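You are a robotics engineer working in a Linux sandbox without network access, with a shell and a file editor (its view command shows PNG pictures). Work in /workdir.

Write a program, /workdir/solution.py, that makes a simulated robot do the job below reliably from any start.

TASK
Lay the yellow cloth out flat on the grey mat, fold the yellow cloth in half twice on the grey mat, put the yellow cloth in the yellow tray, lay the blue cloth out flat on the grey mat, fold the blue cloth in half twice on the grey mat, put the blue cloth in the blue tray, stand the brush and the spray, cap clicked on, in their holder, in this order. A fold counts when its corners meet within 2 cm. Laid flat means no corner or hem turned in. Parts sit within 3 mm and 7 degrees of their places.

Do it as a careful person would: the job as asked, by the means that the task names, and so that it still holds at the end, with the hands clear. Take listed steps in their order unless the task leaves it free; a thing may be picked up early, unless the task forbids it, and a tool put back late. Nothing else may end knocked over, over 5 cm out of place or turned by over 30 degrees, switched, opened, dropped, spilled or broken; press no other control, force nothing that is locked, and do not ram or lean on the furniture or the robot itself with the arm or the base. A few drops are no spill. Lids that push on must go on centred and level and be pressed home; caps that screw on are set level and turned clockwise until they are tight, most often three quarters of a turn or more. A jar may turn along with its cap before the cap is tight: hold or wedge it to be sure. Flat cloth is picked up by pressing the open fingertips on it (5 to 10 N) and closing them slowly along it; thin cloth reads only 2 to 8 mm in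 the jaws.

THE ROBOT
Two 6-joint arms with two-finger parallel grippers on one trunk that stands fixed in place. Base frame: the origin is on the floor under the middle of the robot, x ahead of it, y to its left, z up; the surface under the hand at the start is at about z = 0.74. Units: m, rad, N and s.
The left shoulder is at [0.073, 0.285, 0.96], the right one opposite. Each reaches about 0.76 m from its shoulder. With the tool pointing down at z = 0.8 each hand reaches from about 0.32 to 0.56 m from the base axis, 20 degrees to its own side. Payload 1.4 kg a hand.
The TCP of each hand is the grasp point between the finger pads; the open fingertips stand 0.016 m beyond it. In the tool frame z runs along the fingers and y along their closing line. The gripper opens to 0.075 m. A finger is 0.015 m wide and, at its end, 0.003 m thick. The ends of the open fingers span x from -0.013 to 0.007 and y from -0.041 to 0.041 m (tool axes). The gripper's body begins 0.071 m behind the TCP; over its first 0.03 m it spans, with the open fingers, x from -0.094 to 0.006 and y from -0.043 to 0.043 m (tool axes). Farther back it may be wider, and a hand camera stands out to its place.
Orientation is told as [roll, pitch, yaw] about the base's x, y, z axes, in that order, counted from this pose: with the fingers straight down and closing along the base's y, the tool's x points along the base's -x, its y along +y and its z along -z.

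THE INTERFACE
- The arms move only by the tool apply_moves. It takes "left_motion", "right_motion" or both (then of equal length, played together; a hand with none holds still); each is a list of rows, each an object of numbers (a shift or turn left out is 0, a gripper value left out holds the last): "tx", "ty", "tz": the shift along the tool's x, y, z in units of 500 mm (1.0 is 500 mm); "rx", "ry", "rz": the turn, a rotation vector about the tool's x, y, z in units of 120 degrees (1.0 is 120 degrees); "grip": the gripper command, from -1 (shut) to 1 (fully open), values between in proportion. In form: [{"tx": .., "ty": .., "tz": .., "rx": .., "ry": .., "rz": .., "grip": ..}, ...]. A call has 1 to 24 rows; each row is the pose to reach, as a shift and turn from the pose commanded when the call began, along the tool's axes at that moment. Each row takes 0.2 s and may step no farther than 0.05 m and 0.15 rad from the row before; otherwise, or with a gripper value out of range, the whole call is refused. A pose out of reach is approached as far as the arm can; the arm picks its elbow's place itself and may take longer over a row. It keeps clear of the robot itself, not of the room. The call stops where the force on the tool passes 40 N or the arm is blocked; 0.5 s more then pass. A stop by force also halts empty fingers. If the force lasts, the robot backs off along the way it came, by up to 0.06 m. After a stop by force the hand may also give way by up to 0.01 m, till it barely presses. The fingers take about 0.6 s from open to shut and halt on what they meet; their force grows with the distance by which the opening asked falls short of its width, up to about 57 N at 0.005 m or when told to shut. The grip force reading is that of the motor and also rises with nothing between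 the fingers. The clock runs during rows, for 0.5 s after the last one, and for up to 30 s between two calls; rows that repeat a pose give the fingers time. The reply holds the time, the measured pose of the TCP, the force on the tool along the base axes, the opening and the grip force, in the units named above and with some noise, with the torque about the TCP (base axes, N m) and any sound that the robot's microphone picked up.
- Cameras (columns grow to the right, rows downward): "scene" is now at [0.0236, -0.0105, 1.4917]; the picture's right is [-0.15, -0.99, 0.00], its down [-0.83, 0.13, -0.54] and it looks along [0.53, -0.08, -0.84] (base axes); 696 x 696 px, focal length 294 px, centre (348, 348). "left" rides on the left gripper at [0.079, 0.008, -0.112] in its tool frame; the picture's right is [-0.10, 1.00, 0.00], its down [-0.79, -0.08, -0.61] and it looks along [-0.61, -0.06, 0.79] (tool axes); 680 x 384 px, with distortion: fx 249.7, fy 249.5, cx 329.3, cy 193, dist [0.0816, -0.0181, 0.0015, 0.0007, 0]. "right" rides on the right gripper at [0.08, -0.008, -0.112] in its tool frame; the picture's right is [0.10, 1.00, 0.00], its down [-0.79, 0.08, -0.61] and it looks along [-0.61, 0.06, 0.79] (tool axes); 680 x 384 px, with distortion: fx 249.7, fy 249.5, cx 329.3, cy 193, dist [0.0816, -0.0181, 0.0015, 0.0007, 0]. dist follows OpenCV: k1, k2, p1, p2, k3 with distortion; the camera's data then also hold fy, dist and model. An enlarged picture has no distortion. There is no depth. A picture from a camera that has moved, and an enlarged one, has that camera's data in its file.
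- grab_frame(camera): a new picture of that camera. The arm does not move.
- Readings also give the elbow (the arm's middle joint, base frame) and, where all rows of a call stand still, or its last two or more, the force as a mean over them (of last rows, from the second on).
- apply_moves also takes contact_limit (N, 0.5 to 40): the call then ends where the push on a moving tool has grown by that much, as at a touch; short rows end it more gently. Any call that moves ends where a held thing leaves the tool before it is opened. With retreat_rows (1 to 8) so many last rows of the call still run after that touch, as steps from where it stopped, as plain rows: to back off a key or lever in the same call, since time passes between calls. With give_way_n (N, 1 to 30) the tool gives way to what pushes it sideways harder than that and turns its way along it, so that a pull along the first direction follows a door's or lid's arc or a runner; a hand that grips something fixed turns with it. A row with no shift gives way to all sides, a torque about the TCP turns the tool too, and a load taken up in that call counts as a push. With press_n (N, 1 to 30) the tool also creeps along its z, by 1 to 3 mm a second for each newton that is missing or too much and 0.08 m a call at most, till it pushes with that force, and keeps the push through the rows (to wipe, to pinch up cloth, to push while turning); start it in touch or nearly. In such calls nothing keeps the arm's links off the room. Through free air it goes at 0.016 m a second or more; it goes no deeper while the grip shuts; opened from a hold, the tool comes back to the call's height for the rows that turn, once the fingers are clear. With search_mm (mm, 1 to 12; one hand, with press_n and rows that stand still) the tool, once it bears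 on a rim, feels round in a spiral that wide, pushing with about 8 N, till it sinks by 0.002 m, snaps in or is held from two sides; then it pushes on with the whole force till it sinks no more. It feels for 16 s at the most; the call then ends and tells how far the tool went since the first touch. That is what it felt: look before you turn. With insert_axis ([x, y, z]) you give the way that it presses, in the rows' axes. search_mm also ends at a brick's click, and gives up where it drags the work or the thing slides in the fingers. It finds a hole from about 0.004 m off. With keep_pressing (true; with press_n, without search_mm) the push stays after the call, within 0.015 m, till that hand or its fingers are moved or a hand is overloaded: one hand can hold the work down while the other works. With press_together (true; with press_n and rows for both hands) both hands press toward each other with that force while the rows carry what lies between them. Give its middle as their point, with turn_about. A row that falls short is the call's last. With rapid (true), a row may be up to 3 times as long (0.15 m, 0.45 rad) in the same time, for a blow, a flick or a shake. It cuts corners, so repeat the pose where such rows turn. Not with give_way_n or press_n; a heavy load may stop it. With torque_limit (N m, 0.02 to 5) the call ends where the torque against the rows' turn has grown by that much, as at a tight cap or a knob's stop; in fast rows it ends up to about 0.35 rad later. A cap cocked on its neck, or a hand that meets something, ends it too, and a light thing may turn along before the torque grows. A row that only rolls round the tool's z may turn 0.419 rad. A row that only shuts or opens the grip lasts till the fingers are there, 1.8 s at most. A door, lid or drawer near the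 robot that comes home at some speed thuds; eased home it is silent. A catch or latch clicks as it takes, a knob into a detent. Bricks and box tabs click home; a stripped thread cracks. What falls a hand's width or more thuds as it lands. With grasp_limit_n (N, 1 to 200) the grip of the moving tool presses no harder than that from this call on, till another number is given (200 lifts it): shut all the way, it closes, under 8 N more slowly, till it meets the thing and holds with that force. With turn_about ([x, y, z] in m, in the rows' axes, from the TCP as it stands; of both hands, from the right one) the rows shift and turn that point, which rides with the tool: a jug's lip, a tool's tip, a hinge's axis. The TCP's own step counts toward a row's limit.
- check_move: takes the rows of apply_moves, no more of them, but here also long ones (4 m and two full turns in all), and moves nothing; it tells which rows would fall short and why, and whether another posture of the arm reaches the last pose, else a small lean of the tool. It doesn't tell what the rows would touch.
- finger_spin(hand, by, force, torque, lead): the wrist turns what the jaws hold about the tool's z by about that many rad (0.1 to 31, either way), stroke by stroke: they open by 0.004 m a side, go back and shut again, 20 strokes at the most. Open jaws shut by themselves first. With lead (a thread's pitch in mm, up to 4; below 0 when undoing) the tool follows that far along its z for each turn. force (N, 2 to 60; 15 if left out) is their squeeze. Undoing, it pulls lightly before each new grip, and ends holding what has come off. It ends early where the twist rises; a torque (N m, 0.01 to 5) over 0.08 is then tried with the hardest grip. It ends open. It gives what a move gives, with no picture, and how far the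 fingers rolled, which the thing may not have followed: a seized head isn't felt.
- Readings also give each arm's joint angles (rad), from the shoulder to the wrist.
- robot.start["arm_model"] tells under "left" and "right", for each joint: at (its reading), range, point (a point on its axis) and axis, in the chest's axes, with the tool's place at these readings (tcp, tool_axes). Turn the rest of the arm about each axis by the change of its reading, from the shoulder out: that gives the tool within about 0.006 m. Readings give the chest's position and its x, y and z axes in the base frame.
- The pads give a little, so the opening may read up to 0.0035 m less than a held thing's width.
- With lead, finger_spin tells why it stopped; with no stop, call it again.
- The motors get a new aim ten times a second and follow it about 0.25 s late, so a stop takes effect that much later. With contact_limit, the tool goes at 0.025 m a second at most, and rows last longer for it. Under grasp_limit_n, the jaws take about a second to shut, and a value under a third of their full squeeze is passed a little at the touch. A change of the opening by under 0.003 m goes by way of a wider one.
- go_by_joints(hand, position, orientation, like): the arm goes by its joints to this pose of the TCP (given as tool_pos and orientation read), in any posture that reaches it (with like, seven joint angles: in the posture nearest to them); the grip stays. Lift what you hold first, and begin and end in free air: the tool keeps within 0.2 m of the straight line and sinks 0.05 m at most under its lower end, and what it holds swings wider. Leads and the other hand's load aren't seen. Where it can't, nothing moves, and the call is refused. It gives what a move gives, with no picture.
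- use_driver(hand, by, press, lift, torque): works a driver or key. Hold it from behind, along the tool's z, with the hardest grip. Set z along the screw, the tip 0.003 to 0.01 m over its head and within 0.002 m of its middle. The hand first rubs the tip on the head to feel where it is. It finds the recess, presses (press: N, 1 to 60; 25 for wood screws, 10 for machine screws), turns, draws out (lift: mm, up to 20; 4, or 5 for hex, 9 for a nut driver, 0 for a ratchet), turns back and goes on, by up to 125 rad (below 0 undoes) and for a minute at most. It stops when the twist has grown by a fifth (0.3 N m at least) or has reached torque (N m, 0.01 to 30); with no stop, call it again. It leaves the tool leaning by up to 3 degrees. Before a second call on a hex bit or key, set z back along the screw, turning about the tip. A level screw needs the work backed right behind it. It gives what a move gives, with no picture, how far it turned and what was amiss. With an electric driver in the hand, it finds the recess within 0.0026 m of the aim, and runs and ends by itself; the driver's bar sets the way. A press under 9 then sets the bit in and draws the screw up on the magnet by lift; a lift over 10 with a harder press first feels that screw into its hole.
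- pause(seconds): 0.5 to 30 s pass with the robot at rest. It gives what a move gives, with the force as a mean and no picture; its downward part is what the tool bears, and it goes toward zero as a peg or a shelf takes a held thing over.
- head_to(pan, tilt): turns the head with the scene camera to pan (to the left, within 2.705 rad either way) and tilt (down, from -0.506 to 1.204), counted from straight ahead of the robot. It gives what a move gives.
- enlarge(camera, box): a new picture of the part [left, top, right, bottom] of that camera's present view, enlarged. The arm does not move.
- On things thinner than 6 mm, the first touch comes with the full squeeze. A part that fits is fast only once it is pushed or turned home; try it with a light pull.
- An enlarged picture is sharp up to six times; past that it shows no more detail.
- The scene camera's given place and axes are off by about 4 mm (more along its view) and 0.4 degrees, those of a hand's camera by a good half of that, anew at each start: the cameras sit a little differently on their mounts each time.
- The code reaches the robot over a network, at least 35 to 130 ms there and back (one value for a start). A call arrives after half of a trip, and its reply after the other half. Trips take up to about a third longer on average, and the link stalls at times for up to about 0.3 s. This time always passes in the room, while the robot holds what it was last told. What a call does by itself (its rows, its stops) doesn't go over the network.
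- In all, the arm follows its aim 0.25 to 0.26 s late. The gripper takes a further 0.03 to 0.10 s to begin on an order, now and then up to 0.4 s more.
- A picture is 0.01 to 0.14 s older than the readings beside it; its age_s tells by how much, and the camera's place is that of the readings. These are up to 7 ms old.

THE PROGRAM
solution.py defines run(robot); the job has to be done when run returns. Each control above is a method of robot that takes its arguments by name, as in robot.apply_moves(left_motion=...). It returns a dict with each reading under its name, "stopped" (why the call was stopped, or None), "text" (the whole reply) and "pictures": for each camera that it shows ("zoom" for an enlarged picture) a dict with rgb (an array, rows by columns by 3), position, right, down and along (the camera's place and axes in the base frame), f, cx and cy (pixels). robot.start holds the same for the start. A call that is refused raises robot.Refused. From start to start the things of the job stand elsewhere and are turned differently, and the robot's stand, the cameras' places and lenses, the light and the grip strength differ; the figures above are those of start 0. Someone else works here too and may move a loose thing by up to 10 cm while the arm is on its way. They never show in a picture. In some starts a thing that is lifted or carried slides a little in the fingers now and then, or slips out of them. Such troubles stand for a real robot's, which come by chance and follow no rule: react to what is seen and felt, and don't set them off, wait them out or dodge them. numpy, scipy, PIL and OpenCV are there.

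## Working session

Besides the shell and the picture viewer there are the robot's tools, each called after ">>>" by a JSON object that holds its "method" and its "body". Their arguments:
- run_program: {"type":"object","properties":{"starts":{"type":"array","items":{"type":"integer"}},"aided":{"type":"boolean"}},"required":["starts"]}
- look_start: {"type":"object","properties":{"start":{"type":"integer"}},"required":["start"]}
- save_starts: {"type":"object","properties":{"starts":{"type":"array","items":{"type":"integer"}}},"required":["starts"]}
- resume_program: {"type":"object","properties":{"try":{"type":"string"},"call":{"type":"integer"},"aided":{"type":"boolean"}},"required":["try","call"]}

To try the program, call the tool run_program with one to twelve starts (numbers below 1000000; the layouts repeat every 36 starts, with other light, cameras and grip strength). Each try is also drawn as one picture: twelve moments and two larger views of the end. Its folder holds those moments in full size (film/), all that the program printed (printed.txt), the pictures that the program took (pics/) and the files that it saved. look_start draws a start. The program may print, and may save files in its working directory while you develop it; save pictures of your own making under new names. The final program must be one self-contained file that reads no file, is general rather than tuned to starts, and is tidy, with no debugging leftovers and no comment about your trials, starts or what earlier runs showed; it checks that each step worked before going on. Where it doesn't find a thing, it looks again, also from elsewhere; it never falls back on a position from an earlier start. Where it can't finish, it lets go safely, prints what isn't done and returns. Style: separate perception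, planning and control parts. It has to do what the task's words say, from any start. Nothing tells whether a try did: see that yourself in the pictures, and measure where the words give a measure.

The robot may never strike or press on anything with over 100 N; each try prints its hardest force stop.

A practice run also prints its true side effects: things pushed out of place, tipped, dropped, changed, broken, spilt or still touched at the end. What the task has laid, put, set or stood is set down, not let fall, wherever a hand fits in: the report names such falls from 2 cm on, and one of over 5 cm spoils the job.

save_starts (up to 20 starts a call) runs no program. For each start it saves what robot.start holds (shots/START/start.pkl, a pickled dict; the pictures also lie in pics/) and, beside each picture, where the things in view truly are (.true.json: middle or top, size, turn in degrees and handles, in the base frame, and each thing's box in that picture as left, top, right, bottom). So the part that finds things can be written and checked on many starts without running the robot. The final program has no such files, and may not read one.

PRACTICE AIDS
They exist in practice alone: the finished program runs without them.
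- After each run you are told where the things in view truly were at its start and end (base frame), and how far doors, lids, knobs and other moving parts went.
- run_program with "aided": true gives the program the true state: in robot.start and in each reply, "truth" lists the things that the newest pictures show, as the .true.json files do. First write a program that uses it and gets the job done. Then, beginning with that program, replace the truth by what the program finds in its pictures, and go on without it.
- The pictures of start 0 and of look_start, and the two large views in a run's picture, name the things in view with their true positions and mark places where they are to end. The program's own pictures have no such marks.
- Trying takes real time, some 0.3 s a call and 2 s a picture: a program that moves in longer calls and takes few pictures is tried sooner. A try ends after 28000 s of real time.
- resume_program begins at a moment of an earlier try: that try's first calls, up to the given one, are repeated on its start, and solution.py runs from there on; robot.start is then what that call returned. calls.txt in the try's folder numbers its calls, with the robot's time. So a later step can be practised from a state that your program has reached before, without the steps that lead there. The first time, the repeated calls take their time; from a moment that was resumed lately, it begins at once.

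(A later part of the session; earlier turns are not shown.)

```bash
cd /workdir && cat src/45_clothplan.py
```

```text
# ----------------------------------------------------------------------------
# Planning: spreading, folding and stowing a cloth
# ----------------------------------------------------------------------------

HEM_INSET = 0.009  # of the outer fingertip from both hems at a corner
TAUT = 0.012  # how much farther apart than the hem is long the soft arms are told to go
DRAG_HEIGHT, LIFT_HEIGHT, STOW_HEIGHT = 0.055, 0.27, 0.05
FOLD_INSETS = (0.013, 0.015)
STAGGER = 0.0  # by which the first fold's lower layer stands out


@dataclass
class Carry:
    """A pinch by one or both hands, and the way they then go."""
    pinches: dict
    way: list  # poses per hand, step by step
    onward: np.ndarray  # the direction in which the cloth is laid down


@dataclass
class Hang(Carry):
    """A carry with the cloth taut between the hands; its way down is planned once the gap between them is known."""
    yaws: dict
    end: np.ndarray  # where the middle between the hands ends
    length: float  # of the cloth below the hands
    gap: float  # between the hands
    ramp: float  # how much of the run-up for a shallow touchdown there is room for

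    def stations(self, gap):
        """The way down: the tail meets the table at a shallow angle, so that it is drawn out and not tucked under."""
        steps = [(self.length + 0.03 + 0.06 * self.ramp, self.length + 0.035),
                 (self.length + 0.02 + 0.055 * self.ramp, self.length + 0.006),
                 (self.length + 0.005 * self.ramp, self.length - 0.022), (0.075, 0.06)]
        return [(self.end - self.onward * short, height, gap, 0.0) for short, height in steps]


@dataclass
class Slide:
    """Shut fingertips that press on the cloth and shift it."""
    pinches: dict
    shifts: dict


def pair_way(room, stations, yaws, leans):
    """Both hands' poses along stations of (middle, height, gap, turn), or None."""
    way = []
    for middle, height, gap, turn in stations:
        points = {hand: at(middle + SIDE[hand] * gap / 2 * along(np.pi / 2 + turn), height) for hand in HANDS}
        holds = pair_of_holds(room, points, {hand: yaws[hand] + turn for hand in HANDS},
                              {hand: leans[hand] * along(yaws[hand] + turn) for hand in HANDS})
        if holds is None:
            return None
        way.append({hand: hold.pose() for hand, hold in holds.items()})
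    halfway = ({hand: a[hand].towards(b[hand], 0.5) for hand in HANDS} for a, b in zip(way, way[1:]))
    return way if all(map(room.apart, halfway)) else None


def rising(start, end, count=3):
    """Stations from one to the other that gain their height and their gap early."""
    return [tuple(a + (min(1.0, 1.5 * share) if k in (1, 2) else share) * (b - a) for k, (a, b) in enumerate(zip(start, end)))
            for share in np.linspace(0, 1, count + 1)]


def station_of(pinches, height):
    across = pinches["left"].place - pinches["right"].place
    return (pinches["left"].place + pinches["right"].place) / 2, height, norm(across), wrap(heading(across) - np.pi / 2)


def flat_places(mat):
    """Where a flat cloth is best laid: on the mat, or else near it."""
    y = np.clip(0.0, mat.middle[1] - 0.012, mat.middle[1] + 0.012)
    return [np.array([mat.middle[0] + x, y]) for x in (-0.005, -0.02, 0.012, -0.035, 0.03, 0.055, -0.06, 0.08)]


def hem_pinches(room, cloth, hem, way):
    """Pinches at the hem's ends, for laying it away from the robot (way 1) or toward it (-1), and their cost; or None."""
    ends, ways = (dict(zip(HANDS, pair[::-int(way)])) for pair in (hem.ends, hem.ways))
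    if abs(wrap(heading(ends["left"] - ends["right"]) - np.pi / 2)) > 1.75:
        return None
    options = {}
    for hand in HANDS:
        best, inward = heading(ways[hand]), way * SIDE[hand] * -left_of(ways[hand])
        target = ends[hand] + HEM_INSET * ways[hand] + (HEM_INSET + PINCH_OPENING / 2) * inward
        options[hand] = pinch_options(room, hand, cloth, target, best + np.add.outer([0, np.pi], [-0.5, -0.25, 0, 0.25, 0.5]).ravel(),
                                      lambda yaw: 8 * wrap(yaw - best, np.pi) ** 2 + 1.7 * (np.cos(yaw - best) < 0))
    pair = pair_of_pinches(room, options)
    return pair and (*pair, {hand: wrap(pair[1][hand].yaw - heading(ways[hand]) - SIDE[hand] * np.pi / 2) for hand in HANDS})


def spreading(room, hand, inner, yaw, onward):
    """Ways to open the jaws on the table while the inner finger stays at this place."""
    anchor = -np.sign(left_of(along(yaw)) @ onward)
    end = inner - anchor * PINCH_OPENING / 2 * left_of(along(yaw))
    rows = leaning_pinches(room, hand, [inner - 0.035 * onward, end], yaw, anchor=anchor)
    return [row[-1] for row in rows if abs(row[-1].yaw - yaw) < 1e-6]


def plan_laying(room, hang, gap):
    """The way down with this gap between the hands, and the pinches that are undone at its end; or None."""
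    spreads = [spreading(room, hand, hang.end + [0, SIDE[hand] * gap / 2], hang.yaws[hand], hang.onward) for hand in HANDS]
    spread = next((dict(zip(HANDS, pair)) for pair in itertools.product(*spreads)
                   if room.apart({hand: pinch.pose(0, 0) for hand, pinch in zip(HANDS, pair)})), None)
    way = spread and pair_way(room, hang.stations(gap), hang.yaws, {hand: spread[hand].lean for hand in HANDS})
    return way and (way, spread)


def plan_hang(room, cloth, hem):
    """Lift the cloth by the ends of this hem and lay it down on the mat. Returns the cost and the plan, or None."""
    plans, length = [], CLOTH_SIDE - HEM_INSET - PINCH_OPENING
    gap = min(CLOTH_SIDE, hem.length + 0.04) - 2 * HEM_INSET
    for way in (1.0, -1.0):
        pair = hem_pinches(room, cloth, hem, way)
        for ramp, (rank, target) in itertools.product((1.0, 0.5), enumerate(flat_places(room.mat))) if pair else ():
            cost, pinches, yaws = pair
            onward, start = np.array([way, 0.0]), station_of(pinches, 0.04)
            hang = Hang(pinches, [], onward, yaws, target + onward * (length - CLOTH_SIDE / 2), length, gap, ramp)
            laying = plan_laying(room, hang, gap)
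            hang.way = laying and pair_way(room, rising(start, hang.stations(gap + TAUT)[0]), yaws,
                                           {hand: laying[1][hand].lean for hand in HANDS})
            if hang.way:
                plans.append((cost + 0.1 * rank + 2 * (1 - ramp) + 0.3 * abs(start[3]), hang))
                break
    return min(plans, key=lambda plan: plan[0], default=None)


def span_way(room, hang, gap):
    """The way down, with this gap, for a cloth that is not held by a hem; or None."""
    return pair_way(room, hang.stations(gap) + [(hang.end, 0.012, gap, 0.0)], hang.yaws, dict.fromkeys(HANDS, 0.1))


def plan_span(room, cloth, tips):
    """Lift a tangled cloth by two far tips, draw it taut between them and lay it down; or None."""
    places = sorted((cloth.within(tip, 0.036) for tip in tips), key=lambda place: -place[1])
    options = {}
    for hand, place, other in zip(HANDS, places, places[::-1]):
        turns = (0.0, 0.4, -0.4, 0.8, -0.8, 1.2, -1.2, np.pi)
        options[hand] = sorted(((abs(turn) + 2 * (pinch.lean - 0.1) ** 2, pinch) for turn in turns
                                for pinch, in leaning_pinches(room, hand, [place], heading(other - place) + turn)),
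                               key=lambda option: option[0])
    pair = pair_of_pinches(room, options)
    for target, way in itertools.product(flat_places(room.mat), (1.0, -1.0)) if pair else ():
        start, onward = station_of(pair[1], 0.04), np.array([way, 0.0])
        yaws = {hand: pinch.yaw - start[3] for hand, pinch in pair[1].items()}
        hang = Hang(pair[1], [], onward, yaws, target + 0.06 * onward, 0.175, start[2], 0.5)
        hang.way = span_way(room, hang, hang.gap) and pair_way(room, rising(start, hang.stations(hang.gap)[0]), yaws,
                                                               dict.fromkeys(HANDS, 0.1))
        if hang.way:
            return hang
    return None


def plan_drag(room, hand, cloth, corner, end, height):
    """Draw the cloth by a corner to this place, at first so high; or None."""
    onward, best = unit(end - corner.place), heading(corner.inward) + np.pi / 2
    turn = wrap(heading(onward) - heading(-corner.inward))
    options = pinch_options(room, hand, cloth, corner.place,
                            [best + more + half for more in (-0.6, -0.3, 0, 0.3, 0.6) for half in (0, np.pi)],
                            lambda yaw: 2 * wrap(yaw - best, np.pi) ** 2, CORNER_OPENING)
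    for _, pinch in options[:8]:
        route = [(pinch.place, DRAG_HEIGHT, 0.0), (end - 0.02 * onward, DRAG_HEIGHT, turn), (end, 0.012, turn)]
        if height > DRAG_HEIGHT:
            route[1:1] = [(end - onward * (height - 0.04), height, turn), (end - onward * (height - 0.08), height - 0.06, turn)]
        holds = [reachable_hold(room, hand, at(place, z), pinch.yaw + more) for place, z, more in route]
        if all(holds) and all(room.way_in({hand: pose}) is not None for pose in (pinch.pose(0.04), holds[-1].pose())):
            return Carry({hand: pinch}, [{hand: pose} for pose in (pinch.pose(0.03), *(hold.pose() for hold in holds))], onward)
    return None


def sweeps(cloth, end, things):
    """Whether the cloth would be drawn over one of these places on its way."""
    hull = cv2.convexHull(np.vstack([cloth.outline[::5], end]).astype(np.float32))
    return any(cv2.pointPolygonTest(hull, (float(x), float(y)), True) > -0.008 for x, y in things)


def plan_opening_drag(room, cloth, things, height, shunned):
    """The drag onto the mat that is likeliest to open the cloth, rather not by a corner at the shunned places; or None."""
    options = []
    for corner in cloth.corners:
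        merit = 0.5 * corner.quality + 0.2 * (2.2 - corner.angle) - sum(norm(corner.place - place) < 0.04 for place in shunned)
        for offset in itertools.product(np.arange(-0.12, 0.13, 0.04), repeat=2):
            end = room.mat.place(offset)
            way = unit(end - corner.place)
            if norm(end - corner.place) > 0.08 and corner.angle < 2.3:
                fitness = 1.5 * abs(way[1]) if height > DRAG_HEIGHT else unit(corner.place - cloth.middle) @ way
                cost = 6 * norm(end - 0.17 * way - room.mat.middle) - fitness - merit
                options.append((cost + sweeps(cloth, end, things), corner, end))
    tried = []
    for _, corner, end in sorted(options, key=lambda option: option[0]):
        for hand in sorted(HANDS, key=lambda hand: -SIDE[hand] * (corner.place[1] + end[1] / 2)):
            base = room.arms[hand].base[:2]
            if max(norm(end - base), norm(corner.place - base) - 0.04) < 0.6 and tried.count((corner.index, hand)) < 4:
                tried.append((corner.index, hand))
                plan = plan_drag(room, hand, cloth, corner, end, height)
                if plan:
                    return plan
    return None


def plan_slide(room, spots, shifts):
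    """Both hands' fingertips on these two spots, to go on by these shifts; or None."""
    plans = []
    for order in ((0, 1), (1, 0)):
        if spots[order[0]][1] < spots[order[1]][1] - 0.06:
            continue
        options = {hand: [] for hand in HANDS}
        for (hand, k), turn in itertools.product(zip(HANDS, order), (0, -0.5, 0.5, -1.0, 1.0)):
            yaw = azimuth(room, hand, spots[k]) + turn
            place = spots[k] + 0.004 * along(yaw)
            options[hand] += [(2 * (pinch.lean - 0.15) ** 2 + 0.2 * abs(turn), pinch) for pinch, _ in
                              leaning_pinches(room, hand, [place, place + shifts[k]], yaw, opening=0.0) if pinch.lean > 0.05]
        pair = pair_of_pinches(room, {hand: sorted(found, key=lambda option: option[0]) for hand, found in options.items()})
        moves = {hand: shifts[k] for hand, k in zip(HANDS, order)}
        if pair and room.apart({hand: pinch.pose().moved(np.r_[moves[hand], 0.0]) for hand, pinch in pair[1].items()}):
            plans.append((pair[0], Slide(pair[1], moves)))
    return min(plans, key=lambda plan: plan[0])[1] if plans else None


def spot_within(cloth, start, way):
    """The first place from start along this way that has room for a fingertip on the cloth."""
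    places = start + np.outer(np.arange(-0.01, 0.09, 0.001), way)
    return places[(cloth.grid.look_up(cloth.depth, places) > 0.008).argmax()]


def plan_stretch(room, cloth, quad):
    """Pin one end of the shortest side and pull at the other, nearer to the pleat, to draw that out; or None."""
    k = int(quad.lengths.argmin())
    a, b, beyond_b, beyond_a = np.roll(quad.corners, -k, 0)
    shares = np.linspace(0.08, 0.92, 40)
    lines = np.array([a + s * (b - a) + t * (beyond_a - a) for s in shares for t in (0.08, 0.16, 0.24, 0.32)])
    creases = cloth.grid.look_up(cloth.creases, lines).reshape(len(shares), -1).mean(1) ** 2
    if creases @ shares > 0.5 * creases.sum():
        a, b, beyond_a, beyond_b = b, a, beyond_b, beyond_a
    for pulled, pinned in ((0.05, 0.05), (0.05, 0.25), (0.25, 0.25), (0.25, 0.5), (0.5, 0.5), (0.05, 0.6), (0.25, 0.9)):
        start, opposite, pin = a + pulled * (beyond_a - a), b + pulled * (beyond_b - b), b + pinned * (beyond_b - b)
        way, missing = unit(start - opposite), CLOTH_SIDE - norm(start - opposite)
        for back in (0.0, 0.06) if missing > 0.003 else ():
            spots = [spot_within(cloth, start, -way), spot_within(cloth, pin + (0.012 + back) * way, way)]
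            plan = plan_slide(room, spots, [(missing + 0.006) * way, np.zeros(2)])
            if plan:
                return plan
    return None


def plan_corner_pull(room, cloth, quad, k):
    """Pin the cloth and pull a rumpled corner out along the diagonal; or None."""
    start, way = quad.corners[k], quad.inward(k)
    pull = -(min(quad.corner_gaps[k], 0.03) + 0.006) * way
    plans = (plan_slide(room, [spot_within(cloth, start, way), start + far * turned(way, angle)], [pull, np.zeros(2)])
             for far, angle in ((0.25, 0.0), (0.18, 0.0), (0.2, 0.45), (0.2, -0.45)))
    return next(filter(None, plans), None)


def plan_corner_lift(room, cloth, quad, k):
    """A pinch that raises a corner off the mat, so that a tip which is turned under falls open; or None."""
    options, outer = [], quad.corners[k] + (max(quad.corner_gaps[k], 0.014) + 0.026) * quad.inward(k)
    for hand, half, turn in itertools.product(HANDS, (1, -1), (0.0, 0.35, -0.35)):
        way = turned(quad.inward(k), turn)
        place = outer + PINCH_OPENING / 2 * way
        options += [(abs(wrap(pinch.yaw - azimuth(room, hand, place))) + 2 * abs(pinch.lean - 0.1) + 4 * abs(turn), hand, pinch)
                    for _, pinch in leaning_pinches(room, hand, [place + PINCH_OPENING / 2 * way, place],
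                                                    heading(way) - half * np.pi / 2, anchor=half)]
    plans = ({hand: pinch} for _, hand, pinch in sorted(options, key=lambda option: option[0])[:6]
             if room.way_in({hand: pinch.pose(0.04)}) is not None)
    return next(plans, None)


def skew_of(quad, mat):
    return wrap(heading(quad.midpoints[0] - quad.midpoints[2]) - mat.yaw, np.pi / 2)


def plan_shift(room, cloth, quad):
    """Draw the spread cloth toward the mat's middle, and square with it, by the two corners that lead; or None."""
    way = flat_places(room.mat)[0] - quad.middle
    k = quad.facing(way)
    ends = [(quad.corners[j], quad.inward(j)) for j in (k, (k + 1) % 4)]
    for share, inset in itertools.product((1.0, 0.5), (0.0, 0.2)):
        shift, turn = share * unit(way) * min(norm(way), 0.09), -share * np.clip(skew_of(quad, room.mat), -0.3, 0.3)
        spots = [spot_within(cloth, corner + inset * (other - corner), inward) for (corner, inward), (other, _) in zip(ends, ends[::-1])]
        plan = plan_slide(room, spots, [quad.middle + shift + turned(spot - quad.middle, turn) - spot for spot in spots])
        if plan:
            return plan
    return None


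def fold_pinches(room, ends, fold):
    """For the first fold (0) or the second (1): pinches that close across the line between the ends, and their cost; or None."""
    line = unit(ends[0] - ends[1])
    places = sorted([ends[0] - FOLD_INSETS[fold] * line, ends[1] + FOLD_INSETS[fold] * line], key=lambda place: -place[1])
    options = {hand: sorted(((2 * (pinch.lean - 0.15) ** 2, pinch) for pinch, in
                             leaning_pinches(room, hand, [place], heading(other - place))), key=lambda option: option[0])
               for hand, place, other in zip(HANDS, places, places[::-1])}
    return pair_of_pinches(room, options)


def plan_fold(room, pinches, target, onward):
    """Lift a cloth double by pinches on its middle line and lay it down with its middle at target; or None."""
    start, pleat = station_of(pinches, 0.03), PINCH_OPENING / 2
    gap, turn = start[2] + 0.003, start[3] + wrap(heading(onward) - start[3], np.pi)
    length = CLOTH_SIDE / 2 - pleat
    end = target + onward * (length - CLOTH_SIDE / 4)
    steps = [(length + 0.11, length + 0.02), (length + 0.06, length + 0.003), (length + 0.01, length - 0.015),
             (length / 2 + 0.005, length / 2), (0.022, 0.02), (0.0, 0.004), (-pleat - 0.008, 0.008)]
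    stations = [(end - onward * short, height, gap, turn) for short, height in steps]
    lifted = (start[0], length + 0.025, gap, start[3])
    way = pair_way(room, rising(lifted, stations[0], 2) + stations[1:], {hand: pinches[hand].yaw - start[3] for hand in HANDS},
                   {hand: pinch.lean for hand, pinch in pinches.items()})
    return way and Carry(pinches, [{hand: pinch.pose(0.03) for hand, pinch in pinches.items()}] + way, onward)


def fold_places(mat, onward):
    """Places on the mat for the middle of a once-folded cloth whose fold leads onward, the best in reach first."""
    free = MAT_HALF - 0.012 - CLOTH_SIDE * (abs(onward) / 4 + abs(onward[::-1]) / 2)
    places = [mat.place(free * share) for share in itertools.product((-1, 0, 1), (-1, -0.5, 0, 0.5, 1))]
    return sorted(places, key=lambda place: norm(place - [0.42, 0.0]))


def plan_first_fold(room, quad, side):
    """Fold the flat cloth and lay it turned so that both hands can take it for the second fold; or None."""
    k = quad.facing(np.array([0.0, 1.0]))
    ends = quad.midpoints[[k, k - 2]]
    ahead = unit(quad.midpoints[k - 1] - quad.midpoints[k - 3])
    pairs = {way: fold_pinches(room, ends - way * STAGGER / 2 * ahead, 0) for way in (1, -1)}
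    for count, angle in itertools.product((3, 8), np.radians([60, 70, 50, 80, 40, 90, -60, -70, -50, -80, -40, -90]) * side):
        pair = pairs[1 if left_of(along(angle)) @ (ends[0] - ends[1]) > 0 else -1]
        for target in fold_places(room.mat, along(angle))[count // 8 * 3:count] if pair else ():
            second = target + np.outer([1, -1], along(angle)) * CLOTH_SIDE / 4
            if all(fold_pinches(room, second + [shift, 0], 1) for shift in (0.008, -0.008)):
                plan = plan_fold(room, pair[1], target, along(angle))
                if plan:
                    return plan
    return None


def plan_second_fold(room, spine, hem, side):
    """Fold the once-folded cloth across and lay it with its closed corner toward the tray on that side; or None."""
    pair = fold_pinches(room, [spine, hem], 1)
    angles = [0.0, 0.3, -0.3] if (spine[1] - hem[1]) * side > 0 else side * np.array([1.2, 0.9, 0.6, 0.3, 0.0])
    offsets = [(-0.04, 0.06), (-0.04, 0.0), (0.02, 0.05), (0.02, 0.0), (-0.06, -0.06), (0.05, 0.0), (0.08, 0.0)]
    plans = (plan_fold(room, pair[1], room.mat.place([x, side * y]), along(angle))
             for angle, (x, y) in itertools.product(angles, offsets) if pair)
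    return next(filter(None, plans), None)


def plan_stow(room, hand, corner, inward, tray):
    """Gather the folded cloth's closed corner from outside, and draw it over the rim and along the tray's diagonal; or None."""
    onward = max((unit(turned(c, tray.yaw)) for c in SQUARE), key=lambda way: way @ unit(tray.middle - corner - 0.1 * inward))
    held, turn = PINCH_OPENING - 0.008, wrap(heading(onward) - heading(-inward))
    end = tray.middle + onward * (CLOTH_SIDE / 8 ** 0.5 - held + 0.01)
    yaws = heading(inward) + np.array([1, -1]) * np.pi / 2
    for yaw in sorted(yaws, key=lambda yaw: abs(wrap(yaw - azimuth(room, hand, corner)))):
        anchor = np.sign(left_of(along(yaw)) @ inward)
        place = corner + (held - PINCH_OPENING / 2) * inward + 0.002 * along(yaw)
        for pinch, in leaning_pinches(room, hand, [place], yaw, anchor=anchor, roll=anchor * STOW_ROLL)[:3]:
            start = pinch.pose(0.03, 0.0).tip[:2]
            route = [(start - 0.015 * inward, STOW_HEIGHT, 0.0), (end - 0.17 * onward, STOW_HEIGHT, turn),
                     (end - 0.08 * onward, STOW_HEIGHT, turn), (end - 0.015 * onward, 0.034, turn), (end, TRAY_FLOOR + 0.008, turn)]
            if (start - route[1][0]) @ onward > 0:
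                del route[1]
            holds = [reachable_hold(room, hand, at(place, z), pinch.yaw + more) for place, z, more in route]
            if all(holds) and room.way_in({hand: pinch.pose(0.04)}) is not None:
                return Carry({hand: pinch}, [{hand: hold.pose()} for hold in holds], onward)
    return None


STOW_ROLL = 0.03
```

```bash
cd /workdir && cat src/50_control.py src/60_setup.py
```

```text
# ----------------------------------------------------------------------------
# Control: moves, cameras and touches
# ----------------------------------------------------------------------------

ROW_TIME, MAX_ROWS = 0.2, 24


def grip_value(opening):
    return float(np.clip(2 * opening / FULL_OPENING - 1, -1, 1))


class Motion:
    """Moves the hands between true poses, keeping track of what is commanded."""

    def __init__(self, robot):
        self.robot = robot
        self.reply = robot.start
        self.arms = {hand: Arm(hand) for hand in HANDS}
        self.command = {hand: self.reading(hand) for hand in HANDS}
        self.adrift = dict.fromkeys(HANDS, False)
        self.opening = {hand: FULL_OPENING if self.width(hand) > 0.07 else self.width(hand) for hand in HANDS}

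    def call(self, name, **arguments):
        reply = getattr(self.robot, name)(**arguments)
        if "left_tool_pos" in reply:
            self.reply = reply
        return reply

    def reading(self, hand):
        turn = Rotation.from_euler("xyz", self.reply[hand + "_orientation"]).as_matrix()
        return Pose(np.array(self.reply[hand + "_tool_pos"], float), turn @ POINTING_DOWN)

    def pose(self, hand):
        return self.arms[hand].true_pose(self.reading(hand))

    def width(self, hand):
        return self.reply[hand + "_gripper_width"]

    def force(self, hand):
        return np.array(self.reply[hand + "_force"], float)

    def _rows(self, hand, steps):
        start, rows = self.command[hand], []
        for pose, opening in steps:
            shift = start.R.T @ (pose.p - start.p) / 0.5
            turn = rot_vector(start.R.T @ pose.R) / np.radians(120)
            values = map(float, (*shift, *turn, grip_value(opening)))
            rows.append(dict(zip(("tx", "ty", "tz", "rx", "ry", "rz", "grip"), values)))
        return rows

    def _short_rows(self, rows, scale):
        """The rows cut up so that none steps too far, each with the number of the row that it came from."""
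        last, result = self.command, []
        for number, row in enumerate(rows):
            poses = {hand: self.arms[hand].within_reach(pose) for hand, (pose, _) in row.items()}
            count = 1 + int(max(max(norm(pose.p - last[hand].p) / 0.049, norm(rot_vector(last[hand].R.T @ pose.R)) / 0.147)
                                for hand, pose in poses.items()) / scale)
            result += [(number, {hand: (last[hand].towards(pose, (k + 1) / count), row[hand][1]) for hand, pose in poses.items()})
                       for k in range(count)]
            last = poses
        return result

    def play(self, steps, persist=False, **options):
        """Run rows of (commanded pose, opening) per hand. Returns why they ended early, or None.

        With persist they go on after a row that falls short or in which the jaws come up empty.
        """
        rows = [{hand: way[min(k, len(way) - 1)] for hand, way in steps.items()} for k in range(max(map(len, steps.values())))]
        while rows:
            short = self._short_rows(rows, 3 if options.get("rapid") else 1)
            numbers, part = zip(*short[:MAX_ROWS])
            reply = self.call("apply_moves", **{hand + "_motion": self._rows(hand, [row[hand] for row in part])
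                                                for hand in steps}, **options)
            cut = reply["stopped"] or " ".join(f"{key} {reply[key]}" for key in reply if "out of reach" in key)
            row = re.search(r"row (\d+)", cut)
            done = int(np.clip(int(row.group(1)), 1, len(part))) if row else len(part)
            for hand in steps:
                self.command[hand], self.opening[hand] = part[done - 1][hand]
                if reply["stopped"] or f"{hand} hand" in cut:
                    self.command[hand] = self.reading(hand)
                    self.adrift[hand] |= not reply["stopped"]
            if cut and not (persist and ("out of reach" in cut or "left the tool" in cut)):
                return cut
            rows = rows[numbers[done - 1] + 1:] if cut else [row for _, row in short[MAX_ROWS:]]
        return None

    def resume_command(self, hand):
        """After a row has fallen short, command the present pose anew so that it is known again."""
        if self.adrift[hand]:
            command = self.command[hand]
            angles = Rotation.from_matrix(command.R @ POINTING_DOWN).as_euler("xyz")
            try:
                self.call("go_by_joints", hand=hand, position=command.p.tolist(), orientation=angles.tolist(),
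                          like=list(self.reply[hand + "_joint angles"]))
                self.adrift[hand] = False
            except self.robot.Refused:
                pass

    def steps(self, ways, speed, openings=None, leads=None):
        """Rows through the true poses in ways, all hands passing theirs together."""
        rows = {hand: [] for hand in ways}
        last, passed = dict(self.command), {hand: self.reading(hand) for hand in ways}
        for poses in zip(*ways.values()):
            aims = {hand: self.arms[hand].reading_for(pose) for hand, pose in zip(ways, poses)}
            goal = {hand: aim.led(leads[hand]) if leads else self.arms[hand].overcoming(passed[hand], aim)
                    for hand, aim in aims.items()}
            passed = aims
            count = max(max(norm(goal[hand].p - last[hand].p) / (speed * ROW_TIME),
                            norm(rot_vector(last[hand].R.T @ goal[hand].R)) / 0.14) for hand in ways)
            count = max(1, int(np.ceil(count)))
            for hand in ways:
                opening = (openings or {}).get(hand, self.opening[hand])
                rows[hand] += [(last[hand].towards(goal[hand], (k + 1) / count), opening) for k in range(count)]
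            last.update(goal)
        return rows

    def move(self, ways, speed=0.22, openings=None, leads=None, **options):
        return self.play(self.steps(ways, speed, openings, leads), **options)

    def travel(self, ways, openings=None, **options):
        """Go through these true poses in free air, turning the joints evenly."""
        rows = {hand: [] for hand in ways}
        last = {hand: self.arms[hand].joints(self.command[hand]) for hand in ways}
        for poses in zip(*ways.values()):
            goal = {hand: self.arms[hand].joints(self.arms[hand].reading_for(pose)) for hand, pose in zip(ways, poses)}
            for count in itertools.count(1):
                part = {hand: [self.arms[hand].chain(q)[0] for q in np.linspace(last[hand], goal[hand], count + 1)]
                        for hand in ways}
                if all(norm(b.p - a.p) < 0.06 and norm(rot_vector(a.R.T @ b.R)) < 0.24
                       for way in part.values() for a, b in zip(way, way[1:])):
                    break
            for hand in ways:
                rows[hand] += [(pose, (openings or {}).get(hand, self.opening[hand])) for pose in part[hand][1:]]
            last = goal
        for hand, way in rows.items():
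            (end, opening), before = way.pop(), way[-1][0] if way else self.command[hand]
            way += [(before.towards(end, share), opening) for share in (0.55, 0.85, 1.0, 1.0)]
        return self.play(rows, rapid=True, **options)

    def lead(self, hand):
        """How far the command is ahead of the reading."""
        command, reading = self.command[hand], self.reading(hand)
        return Pose(command.p - reading.p, command.R @ reading.R.T)

    def press(self, poses, force):
        """From just above, press down at these true poses. Returns the leads that keep the push."""
        lags = {hand: self.lead(hand) for hand in poses}
        leads = {hand: lags[hand].led(self.arms[hand].give(pose, -force * UP)) for hand, pose in poses.items()}
        rows = self.steps({hand: [pose] for hand, pose in poses.items()}, 0.1, leads=lags)
        for hand, pose in poses.items():
            touch, opening = rows[hand][-1]
            push = self.arms[hand].reading_for(pose).led(leads[hand])
            rows[hand] += [(touch, opening), (push, opening)]
        self.play(rows)
        return leads

    def settle(self, goals, reach=0.0015, turn=0.006, tries=4):
        """Push the commands on until the hands, which trail them, stand at these true poses."""
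        goals = {hand: self.arms[hand].reading_for(pose) for hand, pose in goals.items()}
        for _ in range(tries):
            steps = {}
            for hand, goal in goals.items():
                arm, now = self.arms[hand], self.reading(hand)
                if norm(goal.tip - now.tip) > reach or norm(rot_vector(goal.R @ now.R.T)) > turn:
                    q, aimed = arm.joints(now), arm.joints(self.command[hand])
                    error = np.clip(arm.joints(goal) - q, -0.03, 0.03)
                    lead = np.sign(error) * np.clip(np.sign(error) * (aimed - q), 0.6 * arm.LAG, 3 * arm.LAG)
                    aim = arm.chain(np.where(abs(error) > min(0.0012, reach), q + error + lead, aimed))[0]
                    steps[hand] = [(aim, self.opening[hand])]
            if not steps:
                return None
            cut = self.play(steps)
            if cut:
                return cut
        return None

    def grip(self, openings, rows=1, **options):
        """Take the jaws to these openings evenly, with the hands standing still."""
        return self.play({hand: [(self.command[hand], self.opening[hand] + (goal - self.opening[hand]) * (k + 1) / rows)
                                 for k in range(rows)] for hand, goal in openings.items()}, **options)


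class Cameras:
    """Takes pictures and gives them their cameras' true poses."""

    def __init__(self, motion):
        self.motion = motion
        self.correction = Pose(np.zeros(3), np.eye(3))
        self.wide, self.head = {}, None

    def _take(self, camera, name, **arguments):
        reply = self.motion.call(name, camera=camera, **arguments)
        view = View(next(iter(reply["pictures"].values())))
        if camera == "scene":
            view.pose = Pose(view.told.p + self.correction.p, self.correction.R @ view.told.R)
        else:
            view.pose = self.motion.arms[camera].true_camera(self.motion.reading(camera), view.told)
        return view

    def whole(self, camera):
        self.wide[camera] = self._take(camera, "grab_frame")
        return self.wide[camera]

    def enlarged(self, camera, box):
        return self._take(camera, "enlarge", box=[int(round(v)) for v in box])

    def scene(self, places, border=0.0, height=0.0):
        """An enlarged scene picture that holds these places on the table."""
        wide = self.wide["scene"]
        corners = [at(place + border * corner, z) for place in np.atleast_2d(places)
                   for corner in SQUARE for z in (0.0, height)]
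        pixels = wide.project(corners)
        size = len(wide.rgb)
        half = float(np.clip(np.ptp(pixels, axis=0).max() / 2, size / 12, size / 2))
        middle = np.clip((pixels.min(0) + pixels.max(0)) / 2, half, size - half)
        return self.enlarged("scene", [*(middle - half), *(middle + half)])

    def glance(self, find):
        """Turn the head this way and that until find(view) gives something, and turn it back."""
        pan, tilt = self.head
        for more_pan, more_tilt in ((0.0, 0.0), (0.4, -0.1), (-0.4, -0.1)):
            self.motion.call("head_to", pan=pan + more_pan, tilt=tilt + more_tilt)
            found = find(self.enlarged("scene", [140, 140, 556, 556]))
            if found:
                break
        self.motion.call("head_to", pan=pan, tilt=tilt)
        return found

    def close_up(self, hand, points):
        """An enlarged picture from a hand that holds these points."""
        wide = self.whole(hand)
        pixels, size = wide.project(points), np.array(wide.rgb.shape[1::-1])
        half = size / 2 * np.clip((np.ptp(pixels, axis=0) / size).max(), 0.25, 0.7)
        middle = np.clip((pixels.min(0) + pixels.max(0)) / 2, half, size - half)
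        return self.enlarged(hand, [*(middle - half), *(middle + half)])


def by_hand(way):
    """A list of poses per hand, from a list of steps that each give every hand's pose."""
    return {hand: [step[hand] for step in way] for hand in way[0]}


class Hands:
    """Takes the hands between their parking places and the work."""

    def __init__(self, motion, cameras, room):
        self.motion, self.cameras, self.room = motion, cameras, room

    def approach(self, poses, openings=None):
        """Whether the hands got from their parking places to these poses."""
        via = self.room.way_in(poses)
        if via is None or self.motion.travel(by_hand(via + [poses]), openings, persist=True):
            return False
        for hand in poses:
            self.motion.resume_command(hand)
        return all(norm(self.motion.pose(hand).tip - pose.tip) < 0.025 for hand, pose in poses.items())

    def park(self, hands, rise=0.0):
        motion, poses = self.motion, {hand: self.motion.pose(hand) for hand in hands}
        if rise:
            poses = {hand: self.room.raised(hand, pose, rise * UP) or pose.moved(rise * UP) for hand, pose in poses.items()}
            motion.move(by_hand([poses]), speed=0.15, persist=True)
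        parked, via = {hand: parking_pose(hand) for hand in hands}, self.room.way_in(poses)
        if via is None and len(hands) > 1:
            for hand in sorted(hands, key=lambda hand: poses[hand].p[0]):
                self.park([hand])
            return
        motion.travel(by_hand((via or []) + [parked]), persist=True)
        for hand in hands:
            motion.resume_command(hand)

def sighting_poses(arm, mat):
    """Hand poses of varied posture from which the camera sees most of the mat."""
    wishes = [(-0.16, 0.08, 0.20, 0.1, 0.15), (-0.08, 0.07, 0.15, 1.3, 0.15), (-0.05, 0.10, 0.13, 0.7, 0.45),
              (-0.14, -0.04, 0.16, 0.0, 0.35), (-0.02, 0.00, 0.13, 1.0, 0.10), (-0.12, 0.02, 0.21, 0.6, 0.20),
              (-0.10, 0.13, 0.14, 0.9, 0.05)]
    poses = []
    for x, y, height, yaw, lean in wishes:
        point = at(mat.place([x, y * arm.side]), height)
        point[0] = max(point[0], 0.26)
        options = (Pose(point, tool_axes(-arm.side * yaw, lean + more)) for more in np.arange(0, 0.5, 0.05))
        poses += list(itertools.islice((pose for pose in options if arm.margin(pose) > 0.15), 1))
    return poses


def set_up(motion, cameras):
    """Clear the view, find the mat and calibrate the scene camera and both arms against it."""
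    motion.move({hand: [parking_pose(hand)] for hand in HANDS}, openings=dict.fromkeys(HANDS, FULL_OPENING))
    for pan, tilt in ((-0.1, 1.0), (0.1, 0.9), (-0.3, 0.9)):
        motion.call("head_to", pan=pan, tilt=tilt)
        mat = find_mat(cameras.whole("scene"))
        view = mat and cameras.scene(mat.middle, MAT_HALF + 0.04)
        fit = mat and fit_camera_to_mat(view, mat, (25, 12, 5, 3))
        if fit:
            break
    else:
        raise Failed("the mat was not found")
    cameras.head = pan, tilt
    shift = (view.told.p - fit[0].p) * [1, 1, 0]
    mat.middle = mat.middle + shift[:2]
    cameras.correction = Pose(fit[0].p + shift - view.told.p, fit[0].R @ view.told.R.T)
    cameras.wide["scene"].pose = fit[0].moved(shift)
    for hand in HANDS:
        arm, sightings = motion.arms[hand], []
        fingertips = fingertip_gaps(cameras.enlarged(hand, [250, 120, 420, 216]), motion.reading(hand),
                                    motion.width(hand))
        for pose in sighting_poses(arm, mat):
            motion.travel({hand: [pose]})
            view = cameras.whole(hand)
            fit = fit_camera_to_mat(view, mat, (32, 15, 6, 3), gripper_shadow(view))
            if fit:
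                sightings.append(Sighting(motion.reading(hand), view.told, *fit))
                arm.errors = fit_arm_errors(arm, sightings, fingertips)
        DBG(hand, len(sightings), 'sightings, last err', fit and np.degrees(rot_vector(fit[0].R @ view.pose.R.T)).round(2), fit and ((fit[0].p - view.pose.p) * 1e3).round(1), bool(fingertips))
        if len(sightings) < 3:
            raise Failed(f"the {hand} camera does not see the mat")
        motion.travel({hand: [parking_pose(hand)]})
    return mat
```

```bash
cd /workdir && cat src/70_clothhands.py src/80_clothjob.py
```

```text
# ----------------------------------------------------------------------------
# Control: pinching, carrying and smoothing cloth
# ----------------------------------------------------------------------------

class ClothHands(Hands):
    """Carries out the plans for a cloth. Each ends with the hands parked, and tells whether the cloth was handled."""

    EMPTY = 0.0005  # the most that jaws read which have shut on nothing
    SWEEP, TOP = 0.014, 0.02

    def __init__(self, motion, cameras, room, undisturbed):
        super().__init__(motion, cameras, room)
        self.undisturbed = undisturbed

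    def reach(self, pinches):
        """Whether the hands have got above these pinches, with the cloth still lying as it was seen."""
        return self.approach({hand: pinch.pose(0.04) for hand, pinch in pinches.items()},
                             {hand: pinch.opening for hand, pinch in pinches.items()}) and self.undisturbed()

    def land(self, poses, force):
        above = {hand: pose.moved(0.008 * UP) for hand, pose in poses.items()}
        self.motion.move(by_hand([above]), speed=0.15)
        self.motion.settle(above, reach=0.002, turn=0.008, tries=2)
        leads = self.motion.press(poses, force)
        DBG(' landed', STATE(self.motion, poses), 'miss', [((self.motion.pose(h).tip - p.tip)[:2] * 1e3).round(1).tolist() for h, p in poses.items()])
        return leads

    def pressed_pose(self, hand, pose, lead):
        return self.motion.arms[hand].reading_for(pose).led(lead)

    def close(self, pinches, leads, floor, rows):
        """Shut the pressed jaws slowly. The hand trembles a little, so that the jaws' rows keep their pace."""
        self.motion.play({hand: [(self.pressed_pose(hand, pinch.pose(floor, pinch.opening * max(0.0, 1 - (k + 1.5) / rows)), leads[hand])
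                                  .moved(0.001 * (k % 2) * np.r_[along(pinch.yaw), 0.0]), pinch.opening * (1 - (k + 1) / rows))
                                 for k in range(rows)] for hand, pinch in pinches.items()}, persist=True)

    def pinch(self, pinches, floor=0.001, force=8.0, rows=8):
        """Whether each hand has got hold of the cloth."""
        empty = dict(pinches) if self.reach(pinches) else None
        for more in (0.0, 3.0, 6.0) if empty else ():
            leads = self.land({hand: pinch.pose(floor) for hand, pinch in empty.items()}, force + more)
            SNAP(self, empty, 'landed')
            self.close(empty, leads, floor, rows)
            DBG(' closed', STATE(self.motion, empty))
            SNAP(self, empty, 'closed')
            empty = {hand: pinch for hand, pinch in empty.items() if self.motion.width(hand) < self.EMPTY}
            if not empty:
                return True
            self.motion.move({hand: [pinch.pose(0.02)] for hand, pinch in empty.items()},
                             openings={hand: pinch.opening for hand, pinch in empty.items()}, speed=0.1)
        self.motion.grip({hand: pinch.opening for hand, pinch in pinches.items()})
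        return False

    def carry(self, way, speed):
        self.motion.move(by_hand(way), speed=speed, persist=True)
        DBG(' carried', STATE(self.motion, way[0]))

    def spread(self, pinches, onward):
        """Set the held hem down, sweeping back so that it points outward, and open the jaws along the table."""
        motion, ahead, back = self.motion, np.r_[onward, 0.0], self.SWEEP + 0.009
        down = {hand: pinch.pose(0.001, 0.0).moved(-back * ahead) for hand, pinch in pinches.items()}
        top = {hand: pose.moved(self.TOP * UP + self.SWEEP * ahead) for hand, pose in down.items()}
        self.carry([{hand: pose.moved(0.006 * UP) for hand, pose in top.items()}], 0.12)
        motion.settle(top, reach=0.003, turn=0.015, tries=2)
        SNAP(self, pinches, 'top')
        low = {hand: pose.moved(0.004 * UP) for hand, pose in down.items()}
        motion.move({hand: [pose.moved(-0.006 * ahead)] for hand, pose in low.items()}, speed=0.05, persist=True,
                    leads={hand: Pose(motion.lead(hand).p * UP, motion.lead(hand).R) for hand in pinches})
        motion.settle(low, reach=0.005, turn=0.012, tries=1)
        leads = {hand: Pose(lead.p + ahead * (0.005 - lead.p @ ahead), lead.R) for hand, lead in motion.press(down, 3.5).items()}
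        DBG(' pressed', STATE(motion, pinches))
        motion.play({hand: [(self.pressed_pose(hand, pinch.pose(0.001, pinch.opening * np.clip((k - 1) / 8, 0, 1)), leads[hand])
                             .moved(-back * ahead * max(0.0, 1 - (k + 1) / 4)), pinch.opening * np.clip((k - 2) / 8, 0, 1))
                            for k in range(11)] for hand, pinch in pinches.items()}, persist=True)
        DBG(' spread', STATE(motion, pinches))
        SNAP(self, pinches, 'spread')

    def hang(self, plan):
        held = self.pinch(plan.pinches)
        if held:
            self.carry(plan.way, 0.18)
            gap = min(plan.gap + 0.004, norm(self.motion.pose("left").tip - self.motion.pose("right").tip) - 0.002)
            DBG(' gap', round(gap, 3), round(plan.gap, 3))
            AIR(self)
            way, pinches = plan_laying(self.room, plan, gap) or plan_laying(self.room, plan, plan.gap)
            self.carry(way, 0.16)
            self.spread(pinches, plan.onward)
        self.park(plan.pinches, 0.05)
        return held

    def drag(self, plan, speed=0.15, floor=0.001):
        held = self.pinch(plan.pinches, floor)
        if held:
            self.carry(plan.way, speed)
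            self.motion.settle(plan.way[-1], reach=0.004, turn=0.05, tries=1)
            SNAP(self, plan.pinches, 'down')
            self.motion.grip(dict.fromkeys(plan.pinches, 0.025))
        self.park(plan.pinches, 0.05)
        return held

    def fold(self, plan, floor):
        held = self.pinch(plan.pinches, floor, rows=10)
        if held:
            self.carry(plan.way[:2], 0.11)  #DEV
            SNAP(self, plan.pinches, 'lifted')
            AIR(self)
            self.carry(plan.way[2:-1], 0.11)
            self.motion.settle(plan.way[-2], reach=0.004, turn=0.05, tries=1)
            SNAP(self, plan.pinches, 'down')
            self.motion.grip(dict.fromkeys(plan.pinches, 0.018))
            self.motion.move(by_hand(plan.way[-1:]), speed=0.06, leads={hand: self.motion.lead(hand) for hand in HANDS}, persist=True)
            SNAP(self, plan.pinches, 'free')
        self.park(plan.pinches, 0.05)
        return held

    def slide(self, plan, force=4.0):
        motion, reached = self.motion, self.reach(plan.pinches)
        if reached:
            poses = {hand: pinch.pose(0.001) for hand, pinch in plan.pinches.items()}
            self.land(poses, force)
            rows, count = {}, 4 + int(max(map(norm, plan.shifts.values())) / 0.008)
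            for hand, pose in poses.items():
                arm, shift, start = motion.arms[hand], np.r_[plan.shifts[hand], 0.0], motion.command[hand]
                end = arm.overcoming(arm.reading_for(pose), arm.reading_for(pose.moved(shift)))
                end = end.led(arm.give(pose, force * (0.8 * unit(shift) - UP) - 2 * UP)) if shift.any() else start
                rows[hand] = [(start.towards(end, min(1.0, (k + 1) / count)), 0.0) for k in range(count + 1)]
            motion.play(rows, persist=True)
            DBG(' slid', STATE(motion, poses), [((motion.pose(h).tip - p.tip)[:2] * 1e3).round().tolist() for h, p in poses.items()], [(d * 1e3).round().tolist() for d in plan.shifts.values()])
            motion.move({hand: [motion.pose(hand).moved(0.012 * UP)] for hand in poses}, speed=0.1, persist=True)
        self.park(plan.pinches, 0.04)
        return reached


# ----------------------------------------------------------------------------
# The job: one cloth
# ----------------------------------------------------------------------------

LOOSE, FLAT, HALVED, QUARTERED, STOWED = range(5)


class ClothJob:
    """Lays one cloth flat, folds it twice and puts it into its tray, looking at it after every action."""

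    ACTIONS = 45
    STATES = ("is not laid flat", "is not folded", "is folded only once", "is not in its tray")

    def __init__(self, motion, cameras, room, colour, side):
        self.cameras, self.room, self.colour, self.side = cameras, room, colour, side
        self.hands = ClothHands(motion, cameras, room, self.undisturbed)
        self.tray = self.cloth = self.quad = None
        self.state = LOOSE
        self.spine = self.crease = None  # the directions in which the first and the second fold lie
        self.last = "heap"
        self.held_hems, self.drawn_corners, self.smoothed = [], [], {}

    def find_tray(self):
        """An overview of the mat and the tray, in which the tray has been found."""
        view = self.cameras.scene(self.room.mat.place([[-0.22, -0.2 * self.side], [0.26, 0.45 * self.side]]))
        if not (self.tray and tray_is_at(view, self.colour, self.tray)):
            self.tray = find_tray(view, self.colour) or self.cameras.glance(lambda other: find_tray(other, self.colour))
            if not self.tray:
                raise Failed(f"the {self.colour} tray was not found")
            self.room.things[self.colour + " tray"] = rim_balls(self.tray)
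        return view

    def closer(self, cloth):
        return find_cloth(self.cameras.scene(cloth.outline[::10], 0.02, 0.02), self.colour, self.tray)

    def look(self):
        cloth = find_cloth(self.find_tray(), self.colour, self.tray)
        if cloth is None and self.state != QUARTERED:
            cloth = self.cameras.glance(lambda view: find_cloth(view, self.colour, self.tray))
        self.cloth = cloth and (self.closer(cloth) or cloth)
        self.quad = self.cloth and Quad(self.cloth)
        SEEN(self, self.last)  #DEV

    def undisturbed(self):
        now = find_cloth(self.cameras.scene(self.cloth.outline[::10], 0.06), self.colour, self.tray)
        DBG(' undisturbed', now is None or self.cloth.holds(now))
        return now is None or self.cloth.holds(now)

    def assess(self):
        """How far the job has got: a step on from before, as far as before, or back at the start."""
        cloth, quad, half = self.cloth, self.quad, CLOTH_SIDE / 2
        if cloth is None:
            if self.state != QUARTERED:
                raise Failed(f"the {self.colour} cloth was not found")
            SAVE('tray', self.cameras.scene(self.tray.middle, 0.11))
            return STOWED
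        if self.state >= HALVED and self.crease is not None and is_folded(cloth, quad, self.crease, half + STAGGER / 2, half):
            return QUARTERED
        if self.state >= FLAT and self.spine is not None and is_folded(cloth, quad, self.spine, CLOTH_SIDE, half + STAGGER / 2):
            return HALVED
        return FLAT if is_flat(cloth, quad) and overhang(self.room.mat, cloth.outline) < 0.002 else LOOSE

    def smooth(self):
        """Draw a pleat out, or the flat cloth onto the mat, unless that has been in vain. Returns whether it is tried."""
        cloth, quad = self.cloth, self.quad
        planners = [plan_shift] if is_flat(cloth, quad) else [plan_stretch] * int(quad.lengths.min() < 0.243) + [plan_corner_pull]
        for planner in planners:
            areas = self.smoothed.setdefault(planner, [])
            worth = len(areas) < 2 if planner is plan_shift else not areas or len(areas) < 3 and cloth.area > areas[-1] + 0.0008
            plan = worth and planner(self.room, cloth, quad)
            if plan:
                self.last = planner.__name__[5:]  #DEV
                if self.hands.slide(plan):
                    areas.append(cloth.area)
                return True
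        return False

    def hang(self):
        """Hang the cloth by its likeliest hem, rather another than the last times. Returns whether there was a way to."""
        def repeats(hem):
            return self.held_hems[1] if self.held_hems and norm(hem.ends.mean(0) - self.held_hems[0]) < 0.06 else 0

        best = None
        for score, hem in sorted(((hem.score - 0.6 * repeats(hem), hem) for hem in self.cloth.hems()), key=lambda pair: -pair[0])[:5]:
            if score < -0.6 or best and -3 * score > best[0]:
                break
            cost, plan = plan_hang(self.room, self.cloth, hem) or (np.inf, None)
            DBG(' hem', hem.ends.round(3).tolist(), round(score, 2), round(cost, 2), plan and (plan.onward[0], plan.ramp))
            if plan and (best is None or cost - 3 * score < best[0]):
                best = cost - 3 * score, plan, hem
        if best:
            _, plan, hem = best
            self.last, self.smoothed = "laid", {}
            if self.hands.hang(plan):
                self.held_hems = plan.end + plan.onward * (CLOTH_SIDE / 2 - 0.075), repeats(hem) + 1
        return bool(best)

    def drag(self):
        """Draw the cloth onto the mat by a corner; lift it high if that was the last thing tried."""
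        things = [balls[0, :2] for name, balls in self.room.things.items() if name in (BRUSH.name, SPRAY.name, CAP.name)]
        heights = [0.27, DRAG_HEIGHT] if len(self.drawn_corners) % 4 == 2 else [DRAG_HEIGHT]
        plan = next(filter(None, (plan_opening_drag(self.room, self.cloth, things, height, self.drawn_corners[-2:])
                                  for height in heights)), None)
        if plan is None:
            raise Failed(f"the hands have no way to the {self.colour} cloth")
        (hand, pinch), = plan.pinches.items()
        DBG(' drag', hand, pinch.place.round(3), plan.way[-1][hand].tip.round(3), len(plan.way))
        self.drawn_corners += [pinch.place, plan.way[-1][hand].tip[:2]]
        self.last, self.held_hems, self.smoothed = "dragged", [], {}
        self.hands.drag(plan)

    def flatten(self):
        self.spine = self.crease = None
        near = norm(self.cloth.middle - self.room.mat.middle) < 0.17
        smoothing = is_spread(self.cloth, self.quad) and overhang(self.room.mat, self.cloth.outline) < 0.04
        if not (near and (smoothing and self.smooth() or self.hang())):
            self.drag()

    def halve(self):
        plan = plan_first_fold(self.room, self.quad, self.side)
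        if not plan:
            return self.flatten()
        DBG(' fold1', np.degrees(heading(plan.onward)).round(), {h: (p.place.round(3).tolist(), round(float(p.lean), 1)) for h, p in plan.pinches.items()})
        self.last, self.spine, self.held_hems = "fold1", plan.onward, []
        self.hands.fold(plan, 0.001)

    def quarter(self):
        k = self.quad.facing(self.spine)
        spine, hem = self.quad.midpoints[[k, k - 2]]
        plan = plan_second_fold(self.room, spine, hem, self.side)
        if not plan:
            return self.flatten()
        DBG(' fold2', np.degrees(heading(plan.onward)).round(), {h: (p.place.round(3).tolist(), round(float(p.lean), 1)) for h, p in plan.pinches.items()})
        self.last, self.crease = "fold2", plan.onward
        if self.hands.fold(plan, 0.002):
            self.spine = left_of(plan.onward) * np.sign(spine[1] - hem[1])

    def stow(self):
        k = int(np.argmax(self.quad.corners @ (self.spine + self.crease)))
        inward = self.quad.inward(k)
        corner = self.cloth.outline[(self.cloth.outline @ inward).argmin()]
        plan = plan_stow(self.room, "left" if self.side > 0 else "right", corner, inward, self.tray)
        if not plan:
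            return self.flatten()
        self.last = "stowed"
        SAVE('empty', self.cameras.scene(self.tray.middle, 0.11))
        self.hands.drag(plan, 0.1, 0.003)

    def do(self):
        for _ in range(self.ACTIONS):
            self.look()
            self.state = self.assess()
            DBG('STATE', self.state)
            if self.state == STOWED:
                return
            DEV_HOOK(self)  #DEV
            (self.flatten, self.halve, self.quarter, self.stow)[self.state]()
        raise Failed(f"the {self.colour} cloth {self.STATES[self.state]}")
```

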